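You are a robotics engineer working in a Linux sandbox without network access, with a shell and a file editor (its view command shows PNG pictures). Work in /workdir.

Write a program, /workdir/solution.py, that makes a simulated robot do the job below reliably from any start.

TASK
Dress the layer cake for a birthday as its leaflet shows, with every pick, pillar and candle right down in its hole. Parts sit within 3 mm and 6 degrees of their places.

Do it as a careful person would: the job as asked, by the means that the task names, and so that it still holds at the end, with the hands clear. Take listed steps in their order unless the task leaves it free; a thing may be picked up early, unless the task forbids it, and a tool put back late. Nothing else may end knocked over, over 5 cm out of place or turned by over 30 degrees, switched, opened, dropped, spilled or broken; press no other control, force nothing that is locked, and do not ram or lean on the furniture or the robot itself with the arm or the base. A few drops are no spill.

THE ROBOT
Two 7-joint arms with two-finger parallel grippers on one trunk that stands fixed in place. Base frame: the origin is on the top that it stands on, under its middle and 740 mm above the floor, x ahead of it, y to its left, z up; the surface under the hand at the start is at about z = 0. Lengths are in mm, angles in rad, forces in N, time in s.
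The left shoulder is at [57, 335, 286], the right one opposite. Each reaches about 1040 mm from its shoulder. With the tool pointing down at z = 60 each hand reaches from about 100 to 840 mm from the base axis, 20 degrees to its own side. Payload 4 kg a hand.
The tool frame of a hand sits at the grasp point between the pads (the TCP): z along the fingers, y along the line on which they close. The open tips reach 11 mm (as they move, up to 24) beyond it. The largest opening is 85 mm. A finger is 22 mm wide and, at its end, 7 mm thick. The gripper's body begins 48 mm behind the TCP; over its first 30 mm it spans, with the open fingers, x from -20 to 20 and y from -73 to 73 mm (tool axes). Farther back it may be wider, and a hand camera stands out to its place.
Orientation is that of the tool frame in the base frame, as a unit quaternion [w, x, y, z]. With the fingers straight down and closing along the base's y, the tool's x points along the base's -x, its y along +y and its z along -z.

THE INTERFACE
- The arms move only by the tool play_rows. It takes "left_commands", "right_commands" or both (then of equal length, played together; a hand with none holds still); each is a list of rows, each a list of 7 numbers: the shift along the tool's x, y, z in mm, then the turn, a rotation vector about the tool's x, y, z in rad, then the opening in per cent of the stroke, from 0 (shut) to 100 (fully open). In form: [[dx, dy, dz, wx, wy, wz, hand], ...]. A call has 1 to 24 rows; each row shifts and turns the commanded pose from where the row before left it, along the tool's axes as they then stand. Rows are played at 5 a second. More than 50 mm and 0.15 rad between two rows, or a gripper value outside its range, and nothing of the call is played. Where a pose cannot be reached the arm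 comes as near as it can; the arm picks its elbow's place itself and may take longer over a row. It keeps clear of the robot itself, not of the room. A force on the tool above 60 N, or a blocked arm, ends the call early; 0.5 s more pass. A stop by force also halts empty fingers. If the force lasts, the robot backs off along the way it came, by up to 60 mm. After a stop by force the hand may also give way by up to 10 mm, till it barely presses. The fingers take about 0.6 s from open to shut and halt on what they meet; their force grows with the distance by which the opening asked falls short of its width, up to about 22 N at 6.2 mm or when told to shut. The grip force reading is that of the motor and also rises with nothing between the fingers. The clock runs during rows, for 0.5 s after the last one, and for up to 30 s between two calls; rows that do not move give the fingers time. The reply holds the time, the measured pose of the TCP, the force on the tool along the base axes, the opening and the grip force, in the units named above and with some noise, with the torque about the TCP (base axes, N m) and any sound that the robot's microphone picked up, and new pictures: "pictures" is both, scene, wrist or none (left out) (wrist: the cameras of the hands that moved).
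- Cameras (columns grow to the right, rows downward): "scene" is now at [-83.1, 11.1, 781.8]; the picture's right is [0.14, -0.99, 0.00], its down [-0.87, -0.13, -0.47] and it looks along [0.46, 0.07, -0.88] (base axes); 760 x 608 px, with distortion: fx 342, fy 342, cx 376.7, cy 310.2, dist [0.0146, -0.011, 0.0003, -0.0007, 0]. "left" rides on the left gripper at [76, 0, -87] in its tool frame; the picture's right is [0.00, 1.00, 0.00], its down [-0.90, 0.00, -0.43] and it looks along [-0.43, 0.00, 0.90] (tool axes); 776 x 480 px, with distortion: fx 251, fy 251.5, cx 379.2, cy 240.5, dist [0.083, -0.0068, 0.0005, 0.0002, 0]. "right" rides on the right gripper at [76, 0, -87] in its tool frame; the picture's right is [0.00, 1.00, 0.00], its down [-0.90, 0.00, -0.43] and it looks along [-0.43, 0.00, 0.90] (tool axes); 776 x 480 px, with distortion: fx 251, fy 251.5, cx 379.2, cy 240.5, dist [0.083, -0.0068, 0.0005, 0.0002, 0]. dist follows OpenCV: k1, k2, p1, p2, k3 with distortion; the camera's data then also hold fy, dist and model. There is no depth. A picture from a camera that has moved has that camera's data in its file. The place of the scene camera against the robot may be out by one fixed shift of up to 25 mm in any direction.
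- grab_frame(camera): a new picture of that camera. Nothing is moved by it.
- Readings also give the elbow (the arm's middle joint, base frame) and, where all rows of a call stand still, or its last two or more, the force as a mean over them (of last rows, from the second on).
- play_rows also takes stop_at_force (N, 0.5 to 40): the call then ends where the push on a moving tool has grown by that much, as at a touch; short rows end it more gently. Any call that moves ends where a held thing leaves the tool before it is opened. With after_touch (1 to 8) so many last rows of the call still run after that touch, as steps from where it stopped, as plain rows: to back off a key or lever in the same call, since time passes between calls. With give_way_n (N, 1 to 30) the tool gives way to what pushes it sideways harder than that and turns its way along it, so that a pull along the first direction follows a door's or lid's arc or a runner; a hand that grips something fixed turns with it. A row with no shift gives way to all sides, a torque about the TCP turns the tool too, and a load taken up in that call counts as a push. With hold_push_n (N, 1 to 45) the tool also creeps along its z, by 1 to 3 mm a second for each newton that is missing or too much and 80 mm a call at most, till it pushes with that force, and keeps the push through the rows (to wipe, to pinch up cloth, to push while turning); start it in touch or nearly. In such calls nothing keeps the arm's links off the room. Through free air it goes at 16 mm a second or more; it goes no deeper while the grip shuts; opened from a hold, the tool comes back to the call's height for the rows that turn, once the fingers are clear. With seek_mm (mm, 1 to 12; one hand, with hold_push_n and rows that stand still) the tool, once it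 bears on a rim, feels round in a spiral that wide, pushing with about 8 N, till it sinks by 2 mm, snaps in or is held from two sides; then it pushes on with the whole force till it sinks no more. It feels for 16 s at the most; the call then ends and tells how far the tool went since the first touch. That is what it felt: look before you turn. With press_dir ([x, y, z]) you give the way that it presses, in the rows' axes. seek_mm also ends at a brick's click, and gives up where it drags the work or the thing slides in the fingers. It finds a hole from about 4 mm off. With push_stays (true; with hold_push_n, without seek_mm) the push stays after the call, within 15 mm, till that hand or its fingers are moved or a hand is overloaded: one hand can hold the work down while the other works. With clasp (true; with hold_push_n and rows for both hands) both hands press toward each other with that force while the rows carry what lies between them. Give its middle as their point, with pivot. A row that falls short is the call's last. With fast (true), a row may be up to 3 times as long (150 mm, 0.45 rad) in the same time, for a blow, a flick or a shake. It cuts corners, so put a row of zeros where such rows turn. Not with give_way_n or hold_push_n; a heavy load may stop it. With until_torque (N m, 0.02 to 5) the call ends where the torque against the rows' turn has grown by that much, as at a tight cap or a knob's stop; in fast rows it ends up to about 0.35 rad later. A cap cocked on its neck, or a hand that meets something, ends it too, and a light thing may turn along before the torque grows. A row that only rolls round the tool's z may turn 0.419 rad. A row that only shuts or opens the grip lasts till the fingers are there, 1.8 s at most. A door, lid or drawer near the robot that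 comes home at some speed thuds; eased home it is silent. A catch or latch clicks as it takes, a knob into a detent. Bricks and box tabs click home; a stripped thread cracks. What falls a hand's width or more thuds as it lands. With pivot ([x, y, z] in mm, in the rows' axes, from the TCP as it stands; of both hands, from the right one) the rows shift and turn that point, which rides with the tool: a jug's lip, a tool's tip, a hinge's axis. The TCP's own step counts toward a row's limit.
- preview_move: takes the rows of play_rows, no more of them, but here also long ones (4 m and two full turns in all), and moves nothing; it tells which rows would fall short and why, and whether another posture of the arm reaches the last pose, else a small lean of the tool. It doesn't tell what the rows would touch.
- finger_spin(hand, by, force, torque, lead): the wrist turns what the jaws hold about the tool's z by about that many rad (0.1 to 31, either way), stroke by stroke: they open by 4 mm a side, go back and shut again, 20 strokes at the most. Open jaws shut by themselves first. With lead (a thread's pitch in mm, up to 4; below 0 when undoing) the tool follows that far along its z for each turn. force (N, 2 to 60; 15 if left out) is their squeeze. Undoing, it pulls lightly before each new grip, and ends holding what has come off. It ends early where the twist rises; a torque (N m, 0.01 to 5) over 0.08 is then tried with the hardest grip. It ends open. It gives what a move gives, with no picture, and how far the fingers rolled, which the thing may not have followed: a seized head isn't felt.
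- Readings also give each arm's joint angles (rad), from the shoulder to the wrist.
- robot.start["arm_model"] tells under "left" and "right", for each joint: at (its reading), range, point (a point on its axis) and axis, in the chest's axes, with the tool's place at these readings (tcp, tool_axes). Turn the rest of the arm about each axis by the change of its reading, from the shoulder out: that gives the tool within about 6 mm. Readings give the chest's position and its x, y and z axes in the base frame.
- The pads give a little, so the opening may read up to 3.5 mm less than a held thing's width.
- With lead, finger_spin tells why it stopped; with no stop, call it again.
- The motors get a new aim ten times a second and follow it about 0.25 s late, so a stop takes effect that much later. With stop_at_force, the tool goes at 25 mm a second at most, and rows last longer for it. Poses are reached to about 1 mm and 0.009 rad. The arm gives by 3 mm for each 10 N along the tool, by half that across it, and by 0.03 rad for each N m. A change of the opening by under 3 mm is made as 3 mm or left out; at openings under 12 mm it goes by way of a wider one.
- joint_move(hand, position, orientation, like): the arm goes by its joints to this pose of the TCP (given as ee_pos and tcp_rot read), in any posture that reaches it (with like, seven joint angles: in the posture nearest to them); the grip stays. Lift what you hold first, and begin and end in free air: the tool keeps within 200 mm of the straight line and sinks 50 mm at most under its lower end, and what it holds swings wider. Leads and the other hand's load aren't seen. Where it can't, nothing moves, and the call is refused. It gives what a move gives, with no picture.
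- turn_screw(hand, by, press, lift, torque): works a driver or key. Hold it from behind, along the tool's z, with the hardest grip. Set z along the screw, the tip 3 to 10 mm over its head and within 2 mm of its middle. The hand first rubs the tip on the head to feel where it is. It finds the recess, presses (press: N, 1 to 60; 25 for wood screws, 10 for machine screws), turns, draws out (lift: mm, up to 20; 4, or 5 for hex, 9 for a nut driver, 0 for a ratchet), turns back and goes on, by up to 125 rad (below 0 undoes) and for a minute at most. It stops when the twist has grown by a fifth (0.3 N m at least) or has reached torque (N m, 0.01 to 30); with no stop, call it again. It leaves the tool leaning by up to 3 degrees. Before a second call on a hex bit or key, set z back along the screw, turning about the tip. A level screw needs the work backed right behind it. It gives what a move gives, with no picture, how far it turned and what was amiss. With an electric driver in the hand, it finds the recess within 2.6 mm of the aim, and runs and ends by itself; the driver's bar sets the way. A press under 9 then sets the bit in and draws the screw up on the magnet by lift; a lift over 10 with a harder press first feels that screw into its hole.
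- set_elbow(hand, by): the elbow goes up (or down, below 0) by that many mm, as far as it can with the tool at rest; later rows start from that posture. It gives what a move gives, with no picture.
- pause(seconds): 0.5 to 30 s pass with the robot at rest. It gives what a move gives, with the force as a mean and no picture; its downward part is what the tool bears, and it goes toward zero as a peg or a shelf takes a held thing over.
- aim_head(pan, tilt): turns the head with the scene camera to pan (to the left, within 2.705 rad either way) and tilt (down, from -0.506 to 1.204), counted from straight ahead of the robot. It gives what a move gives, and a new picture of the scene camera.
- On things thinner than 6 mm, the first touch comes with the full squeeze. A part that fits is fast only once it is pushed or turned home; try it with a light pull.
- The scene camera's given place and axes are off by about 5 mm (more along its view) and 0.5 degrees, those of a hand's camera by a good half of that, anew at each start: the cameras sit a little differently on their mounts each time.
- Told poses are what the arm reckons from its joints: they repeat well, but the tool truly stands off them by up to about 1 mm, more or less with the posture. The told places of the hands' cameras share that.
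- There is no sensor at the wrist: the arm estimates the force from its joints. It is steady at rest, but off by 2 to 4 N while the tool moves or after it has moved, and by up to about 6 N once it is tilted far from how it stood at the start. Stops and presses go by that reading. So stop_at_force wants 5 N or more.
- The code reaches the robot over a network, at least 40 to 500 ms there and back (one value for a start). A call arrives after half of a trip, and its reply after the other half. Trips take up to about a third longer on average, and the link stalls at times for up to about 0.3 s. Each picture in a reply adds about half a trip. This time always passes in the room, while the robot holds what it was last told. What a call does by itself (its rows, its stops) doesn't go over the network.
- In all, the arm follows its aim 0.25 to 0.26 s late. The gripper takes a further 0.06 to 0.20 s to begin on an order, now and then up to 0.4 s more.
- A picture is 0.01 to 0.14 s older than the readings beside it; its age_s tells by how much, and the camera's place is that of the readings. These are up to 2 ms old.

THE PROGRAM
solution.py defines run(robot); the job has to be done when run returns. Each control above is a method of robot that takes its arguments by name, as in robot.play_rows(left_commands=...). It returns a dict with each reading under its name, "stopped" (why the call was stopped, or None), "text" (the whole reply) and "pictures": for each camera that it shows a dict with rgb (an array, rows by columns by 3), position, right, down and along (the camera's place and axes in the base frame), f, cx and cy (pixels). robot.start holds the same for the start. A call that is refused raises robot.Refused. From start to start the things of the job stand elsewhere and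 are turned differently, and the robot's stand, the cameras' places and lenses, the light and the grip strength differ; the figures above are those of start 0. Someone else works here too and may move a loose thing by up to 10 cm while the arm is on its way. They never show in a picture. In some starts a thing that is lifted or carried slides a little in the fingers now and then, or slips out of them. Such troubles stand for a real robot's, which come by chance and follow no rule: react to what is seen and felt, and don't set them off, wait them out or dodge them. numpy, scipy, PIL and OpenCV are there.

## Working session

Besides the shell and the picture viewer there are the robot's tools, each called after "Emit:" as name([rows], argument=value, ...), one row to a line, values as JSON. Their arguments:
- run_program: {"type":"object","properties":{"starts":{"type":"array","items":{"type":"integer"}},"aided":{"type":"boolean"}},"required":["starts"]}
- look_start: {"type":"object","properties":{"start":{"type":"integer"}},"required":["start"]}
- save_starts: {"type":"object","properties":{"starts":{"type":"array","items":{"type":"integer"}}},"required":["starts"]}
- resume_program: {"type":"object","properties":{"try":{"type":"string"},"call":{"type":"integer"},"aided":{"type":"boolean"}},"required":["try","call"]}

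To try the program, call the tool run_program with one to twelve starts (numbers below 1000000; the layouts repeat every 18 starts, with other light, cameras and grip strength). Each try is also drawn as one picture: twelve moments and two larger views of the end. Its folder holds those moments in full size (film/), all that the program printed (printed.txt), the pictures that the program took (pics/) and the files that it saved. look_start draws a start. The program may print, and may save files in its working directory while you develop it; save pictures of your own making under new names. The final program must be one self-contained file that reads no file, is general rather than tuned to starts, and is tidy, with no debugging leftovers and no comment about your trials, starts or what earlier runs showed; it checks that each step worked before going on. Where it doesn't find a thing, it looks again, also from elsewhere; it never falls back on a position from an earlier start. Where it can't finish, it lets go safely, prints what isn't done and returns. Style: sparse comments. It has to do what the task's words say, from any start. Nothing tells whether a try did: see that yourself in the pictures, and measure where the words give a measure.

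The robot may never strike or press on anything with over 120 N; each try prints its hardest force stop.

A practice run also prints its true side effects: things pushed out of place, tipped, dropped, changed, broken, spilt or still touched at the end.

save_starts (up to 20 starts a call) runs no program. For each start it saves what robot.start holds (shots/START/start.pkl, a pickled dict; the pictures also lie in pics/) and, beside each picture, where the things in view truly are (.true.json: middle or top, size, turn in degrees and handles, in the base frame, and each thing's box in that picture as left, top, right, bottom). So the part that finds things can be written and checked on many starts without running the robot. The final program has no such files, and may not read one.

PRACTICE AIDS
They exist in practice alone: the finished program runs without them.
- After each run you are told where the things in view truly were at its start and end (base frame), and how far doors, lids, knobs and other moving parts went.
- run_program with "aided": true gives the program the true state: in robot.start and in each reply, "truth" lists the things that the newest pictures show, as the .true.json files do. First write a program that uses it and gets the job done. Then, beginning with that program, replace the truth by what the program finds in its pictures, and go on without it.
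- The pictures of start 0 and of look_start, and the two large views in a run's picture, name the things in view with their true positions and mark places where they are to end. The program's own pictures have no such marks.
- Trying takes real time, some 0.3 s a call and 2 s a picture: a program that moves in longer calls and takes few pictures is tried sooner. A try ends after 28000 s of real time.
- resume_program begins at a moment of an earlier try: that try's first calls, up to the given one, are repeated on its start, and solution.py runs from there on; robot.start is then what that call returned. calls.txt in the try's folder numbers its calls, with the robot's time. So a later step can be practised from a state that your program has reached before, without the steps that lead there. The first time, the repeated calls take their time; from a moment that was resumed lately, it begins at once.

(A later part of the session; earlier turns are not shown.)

```bash
cd /workdir && wc -l src/*.py && cat src/a_math.py src/b_kin.py src/c_things.py
```

```text
  112 src/a_math.py
  135 src/b_kin.py
  172 src/c_things.py
  441 src/d_view.py
  265 src/e_arm.py
  132 src/f_plan.py
  351 src/g_survey.py
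  346 src/h_job.py
 1954 total
"""Dresses the layer cake: bees, pillars, plate, hexagon cakes, hive, holders, candles.

Lengths are in mm and angles in rad. A pose is a 4 x 4 matrix in the base frame.
"""
import collections
import contextlib
import functools
import itertools

import cv2
import numpy as np
from scipy import ndimage
from scipy.optimize import least_squares
from scipy.spatial.transform import Rotation

X, Y, Z = np.eye(3)
inv = np.linalg.inv
rad = np.radians


class Trouble(Exception):
    """A step did not work; it may be tried again."""


class NoWay(Trouble):
    """A move was not begun, since no safe way was found."""


# ---------------------------------------------------------------- geometry

def norm(v):
    return np.sqrt(np.einsum("...i,...i", v, v))


def unit(v):
    return v / np.maximum(norm(v), 1e-9)[..., None]


def stack(*columns):
    return np.stack(np.broadcast_arrays(*columns), -1).astype(float)


def combos(*axes):
    return [a.ravel() for a in np.meshgrid(*axes, indexing="ij")]


def shift(v):
    v = np.asarray(v, float)
    pose = np.zeros(v.shape[:-1] + (4, 4)) + np.eye(4)
    pose[..., :3, 3] = v
    return pose


def turn(axis, angle):
    i, j = {"x": (1, 2), "y": (2, 0), "z": (0, 1)}[axis]
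    pose = np.zeros(np.shape(angle) + (4, 4)) + np.eye(4)
    pose[..., i, i] = pose[..., j, j] = np.cos(angle)
    pose[..., j, i] = np.sin(angle)
    pose[..., i, j] = -pose[..., j, i]
    return pose


def frame(origin, z, x):
    origin, z, x = np.broadcast_arrays(origin, unit(np.asarray(z, float)), x)
    x = unit(x - z * np.sum(x * z, -1, keepdims=True))
    pose = shift(origin)
    pose[..., :3, :3] = np.stack([x, np.cross(z, x), z], -1)
    return pose


def upright(x, y, z, yaw):
    return shift(stack(x, y, z)) @ turn("z", yaw)


def heading(angle):
    return stack(np.cos(angle), np.sin(angle), 0)


def yaw_of(pose):
    return np.arctan2(pose[..., 1, 0], pose[..., 0, 0])


def wrap(angle, period=2 * np.pi):
    return (angle + period / 2) % period - period / 2


def apply(pose, points):
    return points @ np.swapaxes(pose[..., :3, :3], -1, -2) + pose[..., None, :3, 3]


def twist(step):
    """The pose of a shift and a rotation vector."""
    pose = shift(step[..., :3])
    pose[..., :3, :3] = Rotation.from_rotvec(step[..., 3:]).as_matrix()
    return pose


def untwist(pose):
    return np.concatenate([pose[..., :3, 3], Rotation.from_matrix(pose[..., :3, :3]).as_rotvec()], -1)


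def line(start, end, step=40.0):
    """Poses on the straight way from start to end, without start."""
    change = untwist(inv(start) @ end)
    count = int(max(norm(change[:3]) / step, norm(change[3:]) / min(0.13, step / 150))) + 1
    return start @ twist(change * np.arange(1, count + 1)[:, None] / count)


def polyline(poses, step=40.0):
    return np.concatenate([line(a, b, step) for a, b in zip(poses, poses[1:])])


# ---------------------------------------------------------------- the arms' kinematics and bulk

UPPER_ARM, FOREARM, WRIST = 420.8, 314.4, 309.5
JOINT_LOW = np.array([-3.054, -2.199, -3.054, 0.035, -3.054, -2.042, -3.054])
JOINT_HIGH = np.array([3.054, 2.199, 3.054, 2.531, 3.054, 2.042, 3.054])
SWIVELS = np.linspace(-0.6, 1.6, 12)
STROKE = 85.0


def shoulder(side):
    return np.array([60, 330 * side, 285.7])


def links(q, side):
    """The frame of each joint, then that of the tool."""
    frames = [shift(shoulder(side)) @ turn("z", -side * q[..., 0])]
    for offset, axis, angle in (((0, 11.75 * side, 0), "y", q[..., 1]),
                                ((0, 0, 0), "z", side * q[..., 2]),
                                ((0, -12.75 * side, UPPER_ARM), "y", q[..., 3]),
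                                ((0, 0, FOREARM), "z", side * q[..., 4]),
                                ((0, 0, 0), "y", q[..., 5]),
                                ((0, 0, WRIST), "z", side * q[..., 6] + np.pi)):
        step = turn(axis, angle)
        step[..., :3, 3] = offset
        frames.append(frames[-1] @ step)
    return frames


def pull(q, side, goal):
    """The least change of the joints that takes the tool to a nearby goal, as in the arm's rows."""
    for _ in range(2):
        frames = np.stack(links(q, side), -3)
        tool = frames[..., -1, :, :]
        axes = frames[..., :3, 2] * (side * np.array([-1, 0, 1, 0, 1, 0, 1]))[:, None]
        axes[..., 1::2, :] = frames[..., 1::2, :3, 1]
        arms = (tool[..., None, :3, 3] - frames[..., :3, 3]) / 1000
        jacobian = np.concatenate([np.cross(axes, arms), axes], -1)
        spin = np.cross(tool[..., :3, :3], goal[..., :3, :3], axis=-2).sum(-1) / 2
        error = np.concatenate([(goal[..., :3, 3] - tool[..., :3, 3]) / 1000, spin], -1)
        square = np.swapaxes(jacobian, -1, -2) @ jacobian + 1e-6 * np.eye(6)
        q = q + (jacobian @ np.linalg.solve(square, error[..., None]))[..., 0]
    return q


def track(q, side, poses):
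    return np.array(list(itertools.accumulate(poses, lambda at, goal: pull(at, side, goal), initial=q))[1:])


def postures(pose, side):
    """Rough joint angles for a pose of the tool, one set for each swivel of the elbow."""
    pose = pose[..., None, :, :]
    reach = pose[..., :3, 3] - WRIST * pose[..., :3, 2] - shoulder(side)
    far, out = norm(reach), unit(reach)
    bend = np.arccos(np.clip((far ** 2 - UPPER_ARM ** 2 - FOREARM ** 2) / (2 * UPPER_ARM * FOREARM), -1, 1))
    rise = np.arctan2(FOREARM * np.sin(bend), UPPER_ARM + FOREARM * np.cos(bend))[..., None]
    up = unit(Z - out * out[..., 2:])
    up = up * np.cos(SWIVELS)[:, None] + side * np.cross(up, out) * np.sin(SWIVELS)[:, None]
    elbow = out * np.cos(rise) + up * np.sin(rise)
    pan, lean = np.arctan2(elbow[..., 1], elbow[..., 0]), np.arccos(np.clip(elbow[..., 2], -1, 1))
    upper = turn("z", pan) @ turn("y", lean)
    hinge = (np.cross(up, out)[..., None, :] @ upper[..., :3, :3])[..., 0, :]
    roll = np.arctan2(-hinge[..., 0], hinge[..., 1])
    rest = np.swapaxes(upper @ turn("z", roll) @ turn("y", bend), -1, -2) @ pose @ turn("z", np.pi)
    return stack(-side * pan, lean, side * roll, bend, side * np.arctan2(rest[..., 1, 2], rest[..., 0, 2]),
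                 np.arccos(np.clip(rest[..., 2, 2], -1, 1)), side * np.arctan2(rest[..., 2, 1], -rest[..., 2, 0]))


def slack(q):
    return np.minimum(q - JOINT_LOW, JOINT_HIGH - q).min(-1)


def strain(q, side):
    """How awkward a posture is: joints near their ends, the elbow far from up and outward."""
    frames = links(q, side)
    out = unit(frames[4][..., :3, 3] - shoulder(side))
    elbow, up = frames[3][..., :3, 3] - shoulder(side), unit(Z - out * out[..., 2:])
    swivel = np.arctan2(side * np.sum(elbow * np.cross(up, out), -1), np.sum(elbow * up, -1))
    ends = np.maximum(0.5 - np.minimum(q - JOINT_LOW, JOINT_HIGH - q), 0)
    return (swivel - 0.5) ** 2 + 16 * (ends ** 2).sum(-1) + 50 * (slack(q) < 0.2)


def finger_reach(width):
    return np.sqrt(57.5 ** 2 - (width / 2 - 5.7) ** 2) - 33


def balls_along(start, end, radius, count):
    return np.c_[np.linspace(start, end, count), np.full(count, radius)]


@functools.lru_cache(maxsize=None)
def hand_balls(width):
    """Rows of x, y, z, radius in the tool's frame; the two pads come first."""
    gap, tip = width / 2, finger_reach(width)
    pad = [balls_along((-8, gap + 3.7, tip - back), (8, gap + 3.7, tip - back), 3.7, 4) for back in (3.5, 9, 15, 22, 30)]
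    pad += [balls_along((-10, gap + out, tip - 1), (10, gap + out, tip - 1), 1, 5) for out in (1, 6.5)]
    finger = []
    for x in (-1, 1):
        knuckle = np.array([7 * x, gap + 25.5, tip - 51])
        finger += [balls_along((6.5 * x, gap + 7, tip - 11), (6 * x, gap + 8, tip - 35), 5.5, 5),
                   balls_along((7 * x, gap + 9, tip - 40), knuckle, 7, 4),
                   balls_along(knuckle, (7 * x, 56 + width / 14, -64 - width / 3.5), 7, 6),
                   balls_along((13 * x, gap + 7.5, tip - 44.5), (13 * x, 13.2, -77.5), 7.5, 6)]
    body = [balls_along((0, -28, z), (0, 28, z), 18, 5) for z in (-64, -86)]
    body += [balls_along((0, 0, -118), (0, 0, -135), 41, 2), balls_along((0, 0, -165), (0, 0, -WRIST), 50, 5),
             balls_along((-42, 0, -94), (-42, 0, -110), 22, 2), balls_along((45, 0, -104), (84, 0, -97), 22, 4),
             balls_along((58, -28, -161), (58, 28, -161), 27, 4)]
    return np.concatenate([np.vstack(part) * [1, y, 1, 1] for part in (pad, finger) for y in (-1, 1)] + body)


PAD_BALLS = 60


def place_balls(pose, balls):
    centres = apply(pose, balls[:, :3])
    return np.concatenate([centres, np.broadcast_to(balls[:, 3:], centres.shape[:-1] + (1,))], -1)


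def limb_balls(q, side):
    """Balls for the forearm, then for the upper arm."""
    frames = links(q, side)
    return np.concatenate([place_balls(frames[3], balls_along((0, 0, FOREARM), (0, 0, 0), 56, 7)),
                           place_balls(frames[2], balls_along((0, 0, UPPER_ARM), (0, 0, 0), 64, 8))], -2)


def ball_gap(balls, others):
    """The least distance of each set of balls from one other set."""
    gaps = np.full(balls.shape[:-1], 200.0)
    low, high = (others[:, :3] - others[:, 3:]).min(0), (others[:, :3] + others[:, 3:]).max(0)
    near = norm(balls[..., :3] - np.clip(balls[..., :3], low, high)) - balls[..., 3] < 60
    own = balls[near]
    square = (own[:, :3] ** 2).sum(1)[:, None] + (others[:, :3] ** 2).sum(1) - 2 * own[:, :3] @ others[:, :3].T
    gaps[near] = (np.sqrt(np.maximum(square, 0)) - others[:, 3]).min(1) - own[:, 3]
    return gaps.min(-1)


# ---------------------------------------------------------------- the things

class Solid:
    """A box, or a cylinder about its z, that the hands must keep clear of."""

    def __init__(self, pose, half, is_round=False):
        self.pose, self.half, self.is_round = pose, np.array(half, float), is_round
        rim = (lathe((-half[2], half[0]), (half[2], half[0])) if is_round
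               else grid(*[np.linspace(-size, size, int(np.clip(size / 25, 2, 9))) for size in half]))
        self.skin = apply(pose, rim)

    def distance(self, points, pose):
        pose = pose @ self.pose
        x, y, z = np.abs(pose[:3, :3].T @ (points - pose[:3, 3]).T)
        if self.is_round:
            x, y = np.sqrt(x * x + y * y), -1e3
        x, y, z = x - self.half[0], y - self.half[1], z - self.half[2]
        outside = np.sqrt(np.maximum(x, 0) ** 2 + np.maximum(y, 0) ** 2 + np.maximum(z, 0) ** 2)
        return outside + np.minimum(np.maximum(np.maximum(x, y), z), 0)


def block(low, high, pose=np.eye(4)):
    return Solid(pose @ shift(np.add(low, high) / 2), np.subtract(high, low) / 2)


def rod(low, high, radius, pose=np.eye(4)):
    return Solid(pose @ shift(Z * (low + high) / 2), (radius, radius, (high - low) / 2), True)


def ring(z, radius, sides=24, centre=(0, 0, 0), phase=0.0):
    return heading(phase + np.arange(sides) * 2 * np.pi / sides) * radius + Z * z + centre


def lathe(*profile, sides=24):
    return np.vstack([ring(z, radius, sides) for z, radius in profile])


def corners(low, high):
    return stack(*combos(*zip(low, high)))


def grid(xs, ys, zs):
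    return stack(*combos(xs, ys, zs))


class Kind:
    """A sort of thing, in its own frame.

    hulls are the convex pieces of its outline and marks are flat, anticlockwise outlines on it, each
    with its colour; dots are points with the colour that shows there and the weight of that."""

    def __init__(self, name, solids, hulls=(), marks=(), dots=(), symmetry=0):
        self.name, self.solids, self.hulls, self.marks, self.dots = name, solids, hulls, marks, dots
        self.symmetry = symmetry
        points = np.vstack([solid.skin for solid in solids])
        self.bounds = block(points.min(0), points.max(0))
        self.centre, self.radius = self.bounds.pose[:3, 3], norm(self.bounds.half)
        skin = np.vstack([points for points, _ in hulls]) if hulls else points
        skin = skin[np.unique(np.round(skin / 6), axis=0, return_index=True)[1]]
        self.balls = np.c_[skin, np.ones(len(skin))]


def rack(x, y, z):
    edge = np.vstack([grid((-1, 1), np.linspace(-1, 1, 7), 0), grid(np.linspace(-1, 1, 7), (-1, 1), 0)])
    return Kind("rack", [block((-x, -y, 0), (x, y, z))], [(corners((-x, -y, 0), (x, y, z)), "tan")],
                dots=[(edge * [x - 5, y - 5, 0] + Z * level, "tan", 0.5) for level in (5, z)]
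                + [(edge * [x + 12, y + 12, 0] + Z * z, "tan", -0.5)], symmetry=2)


CAKE_TOP, PLATE_TOP, HEX_TOP = 78.0, 13.5, 36.0
BEE_HOLES = ring(CAKE_TOP, 92, 6, phase=np.pi / 6)
PILLAR_HOLES = ring(CAKE_TOP, 46, 3)
CELLS = ring(PLATE_TOP, 42, 3)
CREAM = [(4.1, 7.7), (13.9, 18.9), (23.2, 28.1)]
BEE_BODY = shift(39 * Z) @ turn("y", np.pi / 2)
FACE = turn("y", rad(33.6))

CAKE = Kind("cake", [rod(0, CAKE_TOP, 110), rod(0, 4, 125)], [(lathe((4, 110), (CAKE_TOP, 110), sides=72), "tan")],
            [(ring(0, 6.4, centre=c), "white") for c in BEE_HOLES]
            + [(ring(0, 10.4, centre=c), "white") for c in PILLAR_HOLES],
            [(lathe((CAKE_TOP, 20), (CAKE_TOP, 70), (CAKE_TOP, 104), (15, 104)), "tan", 1),
             (ring(CAKE_TOP, 122), "tan", -0.4), (np.vstack([PILLAR_HOLES, BEE_HOLES]), "tan", -0.4)], symmetry=3)
CAKE_SHAPE = Kind("cake", CAKE.solids, CAKE.hulls)
BEE = Kind("bee", [rod(0, 26, 2), rod(26, 32, 4.5), rod(-14, 14, 8, BEE_BODY), block((-5, -8, 45), (5, 8, 50))],
           [(lathe((0, 0.8), (4.5, 2), (26, 2)), "white"), (lathe((26, 4.5), (32, 4.5)), "white"),
            (apply(BEE_BODY, lathe((-14, 4), (-10.7, 6.3), (-5, 7.8), (0, 8), (5, 7.8), (10.7, 6.3), (14, 4))), "bee"),
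            (lathe((46, 7.5), (50, 7.5), sides=12), None)],
           dots=[(apply(BEE_BODY, lathe((-9, 4), (0, 5), (9, 4), sides=4)), "bee", 1),
                 (grid(0, 0, np.arange(3, 30, 2.5)), "white", 1)], symmetry=2)
HOLDER = Kind("holder", [rod(0, 18, 2), rod(18, 33, 8.3)],
              [(lathe((0, 0.8), (4, 2), (18, 2)), "white"), (lathe((18, 6.5), (21, 7.5), (30, 7.5)), "white"),
               (lathe((30, 7.5), (33, 9)), "white")], [(ring(33, 4.4), "dark")],
              [(lathe((20.5, 5), (26, 5), (31, 6), sides=6), "white", 1.2), (grid(0, 0, np.arange(3, 18, 2)), "white", 0.8),
               (grid(0, 0, (-10, -6, 42, 46)), "white", -0.8)])
PILLAR = Kind("pillar", [rod(0, 35, 6), rod(35, 41, 11), rod(41, 81, 8), rod(81, 86, 11)],
              [(lathe((0, 3), (7, 6), (35, 6)), "white"), (lathe((35, 11), (39.5, 11), (42, 8)), "white"),
               (lathe((42, 8), (79, 8)), "white"), (lathe((79, 8), (83, 11), (86, 11)), "white")],
              [(ring(86, 4.7), "dark")],
              [(lathe((4, 1), (14, 3), (25, 3), (37.5, 8), (50, 5.5), (62, 5.5), (74, 5.5), (84, 8), sides=6), "white", 2)])
CANDLE = Kind("candle", [rod(0, 59, 4)], [(lathe((0, 3.5), (1, 4), (48, 4), (54, 1.5)), "blue")],
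              dots=[(lathe(*[(z, 2) for z in range(2, 51, 6)], sides=3), "blue", 2)])
HIVE = Kind("hive", [rod(0, 35, 16)],
            [(lathe((0, 16), (10, 16.1), (17.5, 15.3), (24.5, 13), (30, 9.5), (33.6, 5), (35, 1)), "orange")],
            dots=[(lathe((3, 14), (17, 13.5), (29, 8), sides=8), "orange", 2)])
HEXAGON = Kind("hexagon cake", [block((-14.5, -25, 0), (14.5, 25, HEX_TOP), turn("z", a)) for a in rad([0, 60, 120])],
               [(lathe((0, 28.87), (HEX_TOP, 28.87), sides=6), "tan")],
               [(ring(HEX_TOP, 2.6), "dark")] + [(apply(side, grid(25, (-14, 14), layer)[[0, 2, 3, 1]]), "white")
                                                 for side in turn("z", rad(np.arange(30, 360, 60))) for layer in CREAM],
               [(lathe((4, 25), (HEX_TOP, 25), sides=6), "tan", 1), (ring(HEX_TOP, 32, 6, phase=np.pi / 6), "tan", -0.5)],
               symmetry=6)
PLATE = Kind("plate", [rod(0, 18, 77), rod(18, 73, 6)],
             [(lathe((9.5, 77), (PLATE_TOP, 77), sides=60), "orange"), (lathe((PLATE_TOP, 6), (73, 6)), None)],
             [(ring(2.2, 31.2, 6, c), "line") for c in CELLS],
             [(lathe((PLATE_TOP, 72), (PLATE_TOP, 40)), "orange", 1), (ring(PLATE_TOP, 86), "orange", -0.5),
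              (np.vstack([ring(2.2, 27, 6, c, np.pi / 6) for c in CELLS]), "line", 1)], symmetry=3)
BIG_RACK, SMALL_RACK = rack(70, 75, 42), rack(40, 70, 28)
WALL = block((225, -3000, 0), (1000, 3000, 2000))
WORK_PLACE = np.array([810, 1140, 0])
NEXT_PLACE = Kind("next work place", [block((0, 1230, 0), (900, 3000, 280))])
LEAFLET = Kind("leaflet", [block((0, -215, 0), (200, 215, 300), FACE), WALL],
               [(apply(FACE, corners((0, -210, 0), (0, 210, 297))), "paper")],
               dots=[(apply(FACE, grid(0, (-195, -160, -30, 0, 30, 160, 195), (14, 50, 90))), "paper", 1),
                     (grid(-16, np.linspace(-200, 200, 9), 0), "table", 0.6),
                     (apply(FACE, grid(0, (-228, 228), (14, 50, 90))), "table", 0.6)], symmetry=1)
TRUNK = Kind("trunk", [rod(0, 45, 50), block((-92, -30, 40), (77, 30, 122)),
                       block((-32, -18, 0), (32, 18, 550), shift((-17, 0, 115)) @ turn("y", rad(-15)))]
             + [rod(*size, shift((60, 330 * side, 0))) for side in (-1, 1) for size in ((0, 240, 50), (240, 335, 72))])
HEAD = Kind("head", [block((-240, -110, 630), (-20, 110, 870))])


class Thing:
    """level is the height of what a loose thing rests on, and merit tells how sure its pose is."""

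    def __init__(self, kind, pose):
        self.kind, self.pose = kind, pose
        self.placed, self.failures = False, 0
        self.level, self.merit = None, 0
        self.views, self.riders = [], []

    @property
    def centre(self):
        return self.pose[:3, :3] @ self.kind.centre + self.pose[:3, 3]

    def move_to(self, pose):
        """Takes the things that are mounted on it along."""
        for rider in self.riders:
            rider.move_to(pose @ inv(self.pose) @ rider.pose)
        self.pose = pose


def distance(points, things, radii=0.0, far=60.0):
    """How far balls are from the nearest of the things, up to far."""
    flat = points.reshape(-1, 3)
    radii = np.broadcast_to(radii, points.shape[:-1]).ravel()
    gaps, squares = np.full(len(flat), far), np.einsum("ij,ij->i", flat, flat)
    for thing in things:
        centre = thing.centre
        near = np.flatnonzero(squares - flat @ (2 * centre) + centre @ centre < (thing.kind.radius + far + radii) ** 2)
        if len(near):
            gap = np.min([solid.distance(flat[near], thing.pose) for solid in thing.kind.solids], 0)
            gaps[near] = np.minimum(gaps[near], gap - radii[near])
    return gaps.reshape(points.shape[:-1])


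def room(balls, things, far=60.0):
    return distance(balls[..., :3], things, balls[..., 3], far).min(-1)


def height(balls):
    return (balls[..., 2] - balls[..., 3]).min(-1)
```

```bash
cd /workdir && cat src/d_view.py
```

```text
# ---------------------------------------------------------------- pictures

def ramp(value, low, high):
    return np.clip((value - low) / (high - low), 0, 1)


def chroma(rgb):
    logs = np.log(rgb + 12)
    return logs[..., 0] - logs[..., 1], logs[..., 1] - logs[..., 2]


def lookup(image, pixels):
    flat = pixels.reshape(-1, 2).astype(np.float32)
    padded = np.resize(flat, (len(flat) // 1000 + 1, 1000, 2))
    values = cv2.remap(image, padded, None, cv2.INTER_LINEAR, borderMode=cv2.BORDER_REPLICATE)
    return values.reshape((-1,) + image.shape[2:])[:len(flat)].reshape(pixels.shape[:-1] + image.shape[2:])


class Camera:
    """What has been learnt about a camera: how it sits on its mount, and its colour cast."""

    def __init__(self, name):
        self.name, self.mount, self.gain = name, np.eye(4), None
        self.doubt = 15.0 if name == "scene" else 3.0


class View:
    def __init__(self, camera, picture, arms):
        self.camera, self.raw = camera, picture["rgb"]
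        self.told = frame(np.array(picture["position"], float), picture["along"], np.array(picture["right"], float))
        self.focal = np.array([picture["f"], picture.get("fy", picture["f"])])
        self.middle = np.array([picture["cx"], picture["cy"]])
        self.lens = np.array(picture.get("dist", np.zeros(5)), float)
        self.size = np.array(self.raw.shape[1::-1])
        self.tools = {arm.name: arm.pose for arm in arms}
        self.robot = np.vstack([np.vstack([place_balls(arm.pose, hand_balls(round(arm.width))),
                                           limb_balls(arm.q, arm.side)]) for arm in arms])
        self.robot = self.robot[norm(self.robot[:, :3] - self.eye) > self.robot[:, 3] + 6]
        if camera.gain is None:
            camera.gain = self.grey_balance()

    @property
    def pose(self):
        return self.told @ self.camera.mount

    @property
    def eye(self):
        return self.pose[:3, 3]

    def local(self, points):
        pose = self.pose
        return (points - pose[:3, 3]) @ pose[:3, :3]

    def project(self, points):
        return self.pixels(self.local(points))

    def pixels(self, local):
        depth = np.maximum(local[..., 2], 1.0)
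        x, y = local[..., 0] / depth, local[..., 1] / depth
        k1, k2, p1, p2, k3 = self.lens
        square = np.minimum(x * x + y * y, 6)
        radial = 1 + square * (k1 + square * (k2 + square * k3))
        return stack(x * radial + 2 * p1 * x * y + p2 * (square + 2 * x * x),
                     y * radial + 2 * p2 * x * y + p1 * (square + 2 * y * y)) * self.focal + self.middle

    def scale(self, points):
        """Pixels to the mm."""
        return self.focal[0] / norm(points - self.eye)

    def frames(self, pixels):
        return (np.abs(pixels - self.size / 2) < self.size / 2 - 5).all(-1)

    def shows(self, points, things):
        """Which points are in the picture with neither the robot nor one of the things in front."""
        ray, far = unit(points - self.eye), norm(points - self.eye)
        centres = self.robot[:, :3] - self.eye
        along = np.clip(ray @ centres.T, 0, far[:, None] - 3)
        miss = (centres ** 2).sum(1) - 2 * along * (ray @ centres.T) + along ** 2
        seen = self.frames(self.project(points)) & (miss > (self.robot[:, 3] + 0.5) ** 2).all(1)
        back = np.minimum(2.5 + np.geomspace(2, 420, 26) - 2, far[seen, None] - 130).clip(2.5)
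        probes = points[seen, None] - ray[seen, None] * back[..., None]
        seen[seen] = (distance(probes, things, far=1.0) > 0).all(1)
        return seen

    def grey_balance(self):
        """Gains that make the table's top grey; it is what most of the picture shows around the robot."""
        pixels = self.project(stack(*combos(np.arange(0, 520, 8), np.arange(-500, 500, 8)), 0))
        colours = lookup(cv2.blur(self.raw, (3, 3)), pixels[self.frames(pixels)]).astype(float)
        colours = colours[colours.max(1) > 60]
        hues = stack(*chroma(colours))
        crowd = (norm(hues[::20, None] - hues) < 0.025).sum(1) * (norm(hues[::20]) < 0.28)
        grey = colours[norm(hues - hues[::20][crowd.argmax()]) < 0.04].mean(0)
        return (grey.mean() / grey).astype(np.float32)

    @property
    @functools.lru_cache(maxsize=6)
    def rgb(self):
        return cv2.GaussianBlur(self.raw * self.camera.gain, (0, 0), 0.7)

    def colour(self, name):
        """How much each pixel has a colour, from 0 to 1."""
        return self.colours[name] / np.float32(255)

    def colours(self):
        red, yellow = chroma(self.rgb)
        green, blue = self.rgb[..., 1], self.rgb[..., 2]
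        scale = self.focal[0] / max(self.eye[2], 150)

        def bump(image, operation, size):
            kernel = np.ones((int(size * scale) | 1,) * 2, np.uint8)
            return cv2.morphologyEx(np.log(image + 12), operation, kernel)

        grey = ramp(red + yellow, 0.5, 0.3) * ramp(red, -0.2, -0.1)
        stripes = ramp(bump(green, cv2.MORPH_BLACKHAT, 9), 0.08, 0.3)
        golden = ramp(yellow, 0.3, 0.55) * ramp(red, 0.42, 0.3) * ramp(yellow - 2 * red, -0.05, 0.15)
        level = np.log(cv2.medianBlur(np.where(grey > 0.5, blue, np.median(blue[grey > 0.5])).clip(0, 255).astype(np.uint8),
                                      min(int(45 * scale), 99) | 1) + 12.0).astype(np.float32)
        maps = {"tan": ramp(yellow, 0.17, 0.27) * ramp(yellow, 0.9, 0.7) * ramp(red, 0.02, 0.06) * ramp(red, 0.52, 0.44),
                "orange": ramp(yellow, 0.55, 0.8) * ramp(red, 0.16, 0.24),
                "bee": ramp(cv2.GaussianBlur(golden, (0, 0), 1.8 * scale), 0.1, 0.45)
                * ramp(cv2.GaussianBlur(stripes, (0, 0), 2.5 * scale), 0.03, 0.2),
                "white": grey * ramp(np.log(self.rgb[..., 0] + 12) - level, 0.03, 0.16),
                "blue": ramp(red, -0.1, -0.3),
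                "line": stripes,
                "paper": ramp(red + yellow, 0.04, 0.09) * ramp(red + yellow, 0.3, 0.2),
                "table": ramp(red + yellow, 0.09, 0.04) * ramp(green, 40, 70)}
        return {name: (255 * image).astype(np.uint8) for name, image in maps.items()}

    def cover(self, things, margin=2.0):
        """Where the picture shows neither the robot nor one of the things."""
        free = np.zeros(self.raw.shape[:2], np.uint8)
        free[4:-4, 4:-4] = 1
        sphere = np.vstack([ring(np.sin(a), np.cos(a), 8) for a in (-1.1, -0.4, 0.4, 1.1)])
        groups = [apply(t.pose, s.skin)[None] for t in things for s in t.kind.solids if s.half.max() < 500]
        for shapes in map(self.local, groups + [self.robot[:, None, :3] + sphere * (self.robot[:, None, 3:] + 1)]):
            ahead, pixels = shapes[..., 2] > 10, self.pixels(shapes).clip(-3e4, 3e4).round().astype(np.int32)
            for i in np.flatnonzero((ahead & (norm(shapes[..., :2]) < 2.5 * shapes[..., 2])).any(1)):
                cv2.fillConvexPoly(free, cv2.convexHull(pixels[i, ahead[i]]), 0)
        size = int(2 * margin * self.focal[0] / max(self.eye[2], 150)) | 1
        return cv2.erode(free, np.ones((size, size), np.uint8)).astype(np.float32)


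# ---------------------------------------------------------------- fitting a thing to pictures

# The mix of red, green and blue in which each colour is brighter than what lies around it.
CONTRAST = {"white": (0.1, 0.2, 0.7), "dark": (-0.4, -0.4, -0.2), "tan": (0.5, 0, -0.7), "orange": (0.4, 0, -0.8),
            "bee": (0, -0.1, -0.9), "blue": (-0.9, -0.1, 0.1), "paper": (0.8, 0.2, -0.3), "line": (-0.5, -0.5, 0)}
RIM_COLOURS = list(CONTRAST)


def facing(a, b, c):
    return unit(np.cross(b - a, c - a))


def outline(kind, pose, view, things):
    """The visible points on a thing's outline: own frame, normals in the picture, colours."""
    eye = apply(inv(pose), view.eye[None])[0]
    marks = [(points, colour) for points, colour in kind.marks if unit(eye - points[0]) @ facing(*points[:3]) > 0.35]
    rims = []
    for points, colour in [*kind.hulls, *marks]:
        local = view.local(apply(pose, points))
        if local[:, 2].min() < 15:
            return np.zeros((0, 3)), np.zeros((0, 2)), np.zeros(0, int)
        flat = local[:, :2] / local[:, 2:] * view.focal
        order = cv2.convexHull(flat.astype(np.float32), returnPoints=False)[:, 0]
        order = np.append(order, order[0])
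        along = np.diff(flat[order], axis=0)
        rims.append((points[order], flat[order], unit(along[:, ::-1] * [1, -1]), np.cumsum(np.r_[0, norm(along)]), colour))
    found = []
    for index, (points, flat, _, length, colour) in enumerate(rims):
        count = int(np.clip(length[-1] / 2.5, 8, 110))
        at = np.interp((np.arange(count) + 0.5) * length[-1] / count, length, np.arange(len(length)))
        side, part = at.astype(int), (at % 1)[:, None]
        here = flat[side] + part * (flat[side + 1] - flat[side])
        keep = np.full(count, colour is not None)
        for other, (_, rim, normals, _, tint) in enumerate(rims[:len(kind.hulls)]):
            if other != index and (index < len(kind.hulls) or tint is None):
                keep &= (here @ normals.T - (rim[:-1] * normals).sum(1)).max(1) > 0.7
        step = (points[side + 1] - points[side])[keep]
        found.append((points[side][keep] + part[keep] * step, unit(step),
                      np.full(keep.sum(), RIM_COLOURS.index(colour or "white"))))
    points, steps, colours = map(np.concatenate, zip(*found))
    seen = view.shows(apply(pose, points), things)
    points, steps = points[seen], steps[seen]
    along = view.project(apply(pose, points + 0.2 * steps)) - view.project(apply(pose, points))
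    return points, unit(along[:, ::-1] * [1, -1]), colours[seen]


def find_edges(view, pixels, normals, colours, span):
    """How far along its normal each point's edge lies, in pixels, and how clear it is, from 0 to 1."""
    offsets = np.arange(-span - 2, span + 2.1, 0.5)
    profile = lookup(view.rgb, pixels[:, None] + normals[:, None] * offsets[:, None])
    own = (profile * np.array(list(CONTRAST.values()))[colours, None]).sum(-1)
    response = np.maximum(own[:, 2:-4] - own[:, 4:-2], 0.3 * norm(profile[:, 2:-4] - profile[:, 4:-2]))
    lines = colours == RIM_COLOURS.index("line")
    response[lines] = (own[:, 3:-3] - (own[:, :-6] + own[:, 6:]) / 2)[lines].clip(0)
    offsets, rows = offsets[3:-3], np.arange(len(pixels))
    before, here, after = response[:, :-2], response[:, 1:-1], response[:, 2:]
    peaks = np.where((here >= before) & (here > after), here, 0)
    best = (np.sqrt(peaks) * np.exp(-(offsets[1:-1] / span) ** 2)).argmax(1)
    before, here, after = before[rows, best], here[rows, best], after[rows, best]
    offset = offsets[best + 1] + 0.25 * ((after - before) / np.maximum(2 * here - before - after, 1e-3)).clip(-1, 1)
    strength = (peaks[rows, best] / (0.035 * (profile.mean((1, 2)) + 25))) ** 2
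    return offset, strength / (1 + strength)


def fit(kind, pose, views, things, doubt, carrier=None, exact=1, spans=(5, 4, 3, 2, 1.2, 0.8)):
    """Moves a pose till the outline lies on the edges in the views.

    doubt holds how far each of the pose's shifts and turns may be off. With a carrier, the pose is
    that in this hand. The first views, as many as exact says, count as true; the others may slip.
    Returns the pose, the share of the outline that is matched, and how many points that rests on."""
    middle = shift(kind.centre)
    prior = pose @ middle
    carriers = [view.tools[carrier.name] if carrier else np.eye(4) for view in views]
    slips = np.zeros((len(views), 3))
    slip_doubt = np.repeat([0.1 if i < exact else view.camera.doubt for i, view in enumerate(views)], 3)
    stiffness = np.diag(1 / np.concatenate([doubt, slip_doubt]) ** 2)
    axes = np.kron(np.eye(2), pose[:3, :3])
    stiffness[:6, :6] = axes.T @ stiffness[:6, :6] @ axes
    matched = count = 0
    for span in spans:
        square = stiffness.copy()
        force = -stiffness @ np.concatenate([untwist(inv(prior) @ pose @ middle), slips.ravel()])
        matched = count = 0
        for i, view in enumerate(views):
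            world = shift(slips[i]) @ carriers[i] @ pose
            points, normals, colours = outline(kind, world, view, things)
            if len(points) < 6:
                continue
            places = apply(world, points)
            pixels = view.project(places)
            scale = view.scale(places.mean(0))
            reach = max(span * scale, 1.5)
            offset, clear = find_edges(view, pixels, normals, colours, reach)
            slope = np.einsum("knp,np->nk", view.project(places + 0.1 * np.eye(3)[:, None]) - pixels, normals) / 0.1
            own = slope @ world[:3, :3]
            jacobian = np.zeros((len(points), len(square)))
            jacobian[:, :3], jacobian[:, 3:6] = own, np.cross(points - kind.centre, own)
            jacobian[:, 6 + 3 * i:9 + 3 * i] = slope
            weight = clear / (1 + (offset / (0.4 * reach)) ** 2) / (0.5 + 0.3 * reach) ** 2
            square += jacobian.T @ (jacobian * weight[:, None])
            force += jacobian.T @ (weight * offset)
            matched += (clear * np.exp(-(offset / (0.7 + 0.35 * scale)) ** 2)).sum()
            count += len(points)
        step = np.linalg.solve(square, force)
        pose = pose @ middle @ twist(step[:6]) @ inv(middle)
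        slips += step[6:].reshape(-1, 3)
    return pose, matched / max(count, 1), count


def standing(doubt, turning=0.3):
    return np.array([doubt, doubt, 0.05, 0.001, 0.001, turning])


def loose(doubt, turning):
    return np.array([doubt] * 3 + [turning] * 3)


def agreement(kind, pose, view, things):
    """How well the colours in a view speak for a pose, from -1 to 1, and the share that it shows."""
    vote = shown = 0
    for points, colour, weight in kind.dots:
        points = apply(pose, points)
        seen = view.shows(points, things)
        vote += weight * (seen * (2 * lookup(view.colour(colour), view.project(points)) - 1)).mean()
        shown += abs(weight) * seen.mean()
    return vote / (shown + 0.05), shown / sum(abs(weight) for _, _, weight in kind.dots)


class Evidence:
    """What some views tell about the places that the known things leave free."""

    def __init__(self, views, things):
        self.views, self.free = views, [view.cover(things) for view in views]

    def sharpness(self, points):
        """For each view, the pixels to the mm with which it shows each point."""
        sharp = []
        for view, free in zip(self.views, self.free):
            local = view.local(points)
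            steep = ramp(unit(view.eye - points)[..., 2], 0.3, 0.75)
            sharp.append(lookup(free, view.pixels(local)) * view.scale(points) * steep * (local[..., 2] > 20))
        return np.array(sharp)

    def vote(self, dots, poses, most=99):
        """How well the colours speak for each of the poses."""
        middles = poses[:, :3, 3]
        weights = self.sharpness(np.vstack([apply(poses[::len(poses) // 20 + 1], d[0]).reshape(-1, 3) for d in dots])).mean(1)
        total, trust = np.zeros(len(middles)), 1e-6
        for i in np.argsort(-weights)[:most]:
            view = self.views[i]
            for points, colour, weight in dots:
                signed = (2 * view.colour(colour) - 1) * self.free[i]
                total += weights[i] * weight * lookup(signed, view.project(apply(poses, points))).mean(1)
            trust += weights[i]
        return total / trust / sum(abs(d[2]) for d in dots)

    def share(self, colour, level, floor):
        """A map of how much of a colour shows at some height over a floor."""
        points = floor.points * [1, 1, 0] + level * Z
        weights = self.sharpness(points) ** 2
        total = sum(w * lookup(view.colour(colour), view.project(points)) for w, view in zip(weights, self.views))
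        return floor.picture(total / (weights.sum(0) + 0.02))

    def spots(self, colour, radius, level, floor):
        """The middles and strengths of the patches of a colour, best first."""
        share = cv2.GaussianBlur(self.share(colour, level, floor), (0, 0), 0.6 * radius / floor.step)
        peaks = (share == ndimage.maximum_filter(share, int(2 * radius / floor.step) + 1))[floor.inside]
        share = share[floor.inside]
        peaks = np.flatnonzero(peaks & (share > 0.13))
        return [(floor.points[i] * [1, 1, 0] + level * Z, share[i]) for i in peaks[np.argsort(-share[peaks])]]


class Floor:
    """A grid over a level surface on which things may lie."""
    step = 3.0

    def __init__(self, level, holds):
        cells = stack(*np.meshgrid(np.arange(-260, 760, self.step), np.arange(-720, 720, self.step)), level)
        self.level, self.inside = level, holds(cells)
        self.points = cells[self.inside]

    def picture(self, values):
        image = np.zeros(self.inside.shape, np.float32)
        image[self.inside] = values
        return image


# For each kind: the colour, radius and own place of the patch by which it is spotted,
# how far off that may be, and the tilts and rolls in which it can rest, the usual ones first.
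SPOTTING = {
    PLATE: ("orange", 70, PLATE_TOP, 21, [(0, 0)]),
    BIG_RACK: ("tan", 65, 42, 36, [(0, 0)]),
    SMALL_RACK: ("tan", 42, 28, 36, [(0, 0)]),
    HEXAGON: ("tan", 24, HEX_TOP, 12, [(0, 0)]),
    HIVE: ("orange", 14, 18, 6, [(0, 0), (95, 0)]),
    BEE: ("bee", 9, 39, 6, [(90, 90), (79, 90), (135, 90), (70, 0), (180, 0), (90, 0), (135, 0), (90, 45), (90, -45)]),
    PILLAR: ("white", 10, 55, 30, [(90, 0)]),
    HOLDER: ("white", 7, 25, 6, [(90, 0), (76, 0), (105, 0), (180, 0)]),
    CANDLE: ("blue", 6, 25, 18, [(90, 0)]),
}


def resting_poses(kind, level):
    """The ways a thing can rest on a surface, with its spotted patch above the origin, and how rare each is."""
    _, _, spot, _, rests = SPOTTING[kind]
    poses = []
    for tilt, roll in rests:
        period = 360 if tilt % 180 else 360 / (kind.symmetry or 360)
        lying = turn("y", rad(tilt)) @ turn("z", rad(roll)) @ shift(-spot * Z)
        lowest = min(apply(lying, points)[:, 2].min() for points, _ in kind.hulls) if tilt else -spot
        poses.append(turn("z", rad(np.arange(0, period, min(15, 350 / kind.radius)))) @ shift((level - lowest) * Z) @ lying)
    return np.concatenate(poses), np.repeat(0.02 * np.arange(len(poses)), [len(turns) for turns in poses])


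def usual_doubt(kind, pose, doubt):
    if kind in (CAKE, BIG_RACK, SMALL_RACK, PLATE, HEXAGON, HIVE) and pose[2, 2] > 0.99:
        return standing(doubt)
    return np.array([doubt, doubt, doubt / 3] + [doubt / 20] * 3)


def identify(kind, place, level, evidence, things, guesses=()):
    """The merit and the best pose of a kind of thing at a spotted patch."""
    _, radius, spot, window, _ = SPOTTING[kind]
    steps = np.linspace(-window, window, min(2 * window // 3 + 1, 13))
    rests, rarity = resting_poses(kind, level)
    poses = (shift(grid(steps, steps, 0) + place * [1, 1, 0])[:, None] @ rests).reshape(-1, 4, 4)
    votes = evidence.vote(kind.dots, poses, 3) - np.resize(rarity, len(poses))
    guesses = list(guesses)
    for _ in range(8 if kind is BEE else 3):
        pose = poses[votes.argmax()]
        guesses += [pose] * int(votes.max() > 0.05)
        rolled = (np.abs(poses[:, :3, 0] @ pose[:3, 0]) < 0.85) & (kind is BEE)
        votes[(norm(poses[:, :3, 2] - pose[:3, 2]) < 0.4) & ~rolled] = -1
    sharp = evidence.sharpness(place * [1, 1, 0] + ring(level + min(radius, spot), radius, 8)).mean(1)
    views = [evidence.views[i] for i in np.argsort(-sharp)[:4] if sharp[i] > 0.4 * sharp.max()]
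    best = (0, None)
    for pose in guesses:
        pose, match, count = fit(kind, pose, views, things, usual_doubt(kind, pose, 4))
        merit = (match + evidence.vote(kind.dots, pose[None], 3)[0]) / 2 * count / (count + 15)
        best = max(best, (merit, pose), key=lambda pair: pair[0])
        if merit > 0.72:
            break
    return best


def find_ring(view, centre, radius):
    """The pixel at the middle of the white ring round a hole near centre, or None."""
    steps = np.arange(-66, 67) / 3
    across = stack(*np.meshgrid(steps, steps), 0)
    patch = lookup(view.rgb, view.project(centre + across)) @ np.float32([-0.3, 0, 1])
    trim = 66 - int(3 * radius + 6)
    far = norm(across[trim:-trim, trim:-trim])
    match = cv2.matchTemplate(patch, ((far < radius) & (far > radius - 3.3)).astype(np.float32), cv2.TM_CCOEFF_NORMED)
    _, quality, _, corner = cv2.minMaxLoc(match)
    centre = centre + np.append(np.subtract(corner, trim) / 3, 0)
    spokes = ring(0, 1, 48)
    for span in (2.5, 1.5):
        radii = radius + np.linspace(-span, span, 31)
        blue = lookup(view.rgb, view.project(centre + spokes[:, None] * radii[:, None]))[..., 2]
        fall = np.maximum(-np.gradient(blue, axis=1), 0) ** 3 + 1e-9
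        edge = fall @ radii / fall.sum(1)
        circle = least_squares(lambda c: spokes[:, :2] @ c[:2] + c[2] - edge, [0, 0, radius], loss="soft_l1", f_scale=0.1)
        centre, radius = centre + np.append(circle.x[:2], 0), circle.x[2]
    return view.project(centre) if quality > 0.5 and np.abs(circle.fun).mean() < 0.25 else None


def rings_in(view, cake, things):
    """Pairs of a hole's place on the cake and the pixel where it shows."""
    pairs = []
    for holes, radius in ((PILLAR_HOLES, 10.4), (BEE_HOLES, 6.4)):
        for hole, centre in zip(holes, apply(cake, holes)):
            if unit(view.eye - centre)[2] > 0.55 and view.shows(centre + ring(0, radius + 3, 8), things).all():
                pixel = find_ring(view, centre, radius)
                if pixel is not None:
                    pairs.append((hole, pixel))
    return pairs


def calibrate(camera, views, cake, things, doubt):
    """Finds how a camera sits, and with it the cake; doubt is that of both. Returns the cake's pose."""
    for _ in range(2):
        sights = [(view, *map(np.array, zip(*pairs))) for view in views if (pairs := rings_in(view, cake, things))]
        if sum(len(holes) for _, holes, _ in sights) < 3 * len(views):
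            raise Trouble(f"the {camera.name} camera does not show the cake's holes")

        def misfit(change):
            camera.mount = twist(change[:6])
            errors = [(view.project(apply(cake @ twist(change[6:]), holes)) - pixels).ravel() / 0.3
                      for view, holes, pixels in sights]
            return np.concatenate(errors + [change / doubt])

        change = least_squares(misfit, np.zeros(12), x_scale=doubt, loss="soft_l1").x
        if np.percentile(np.abs(misfit(change)[:-12]), 85) > 5:
            raise Trouble(f"the pictures of the {camera.name} camera don't agree")
        cake = cake @ twist(change[6:])
    return cake
```

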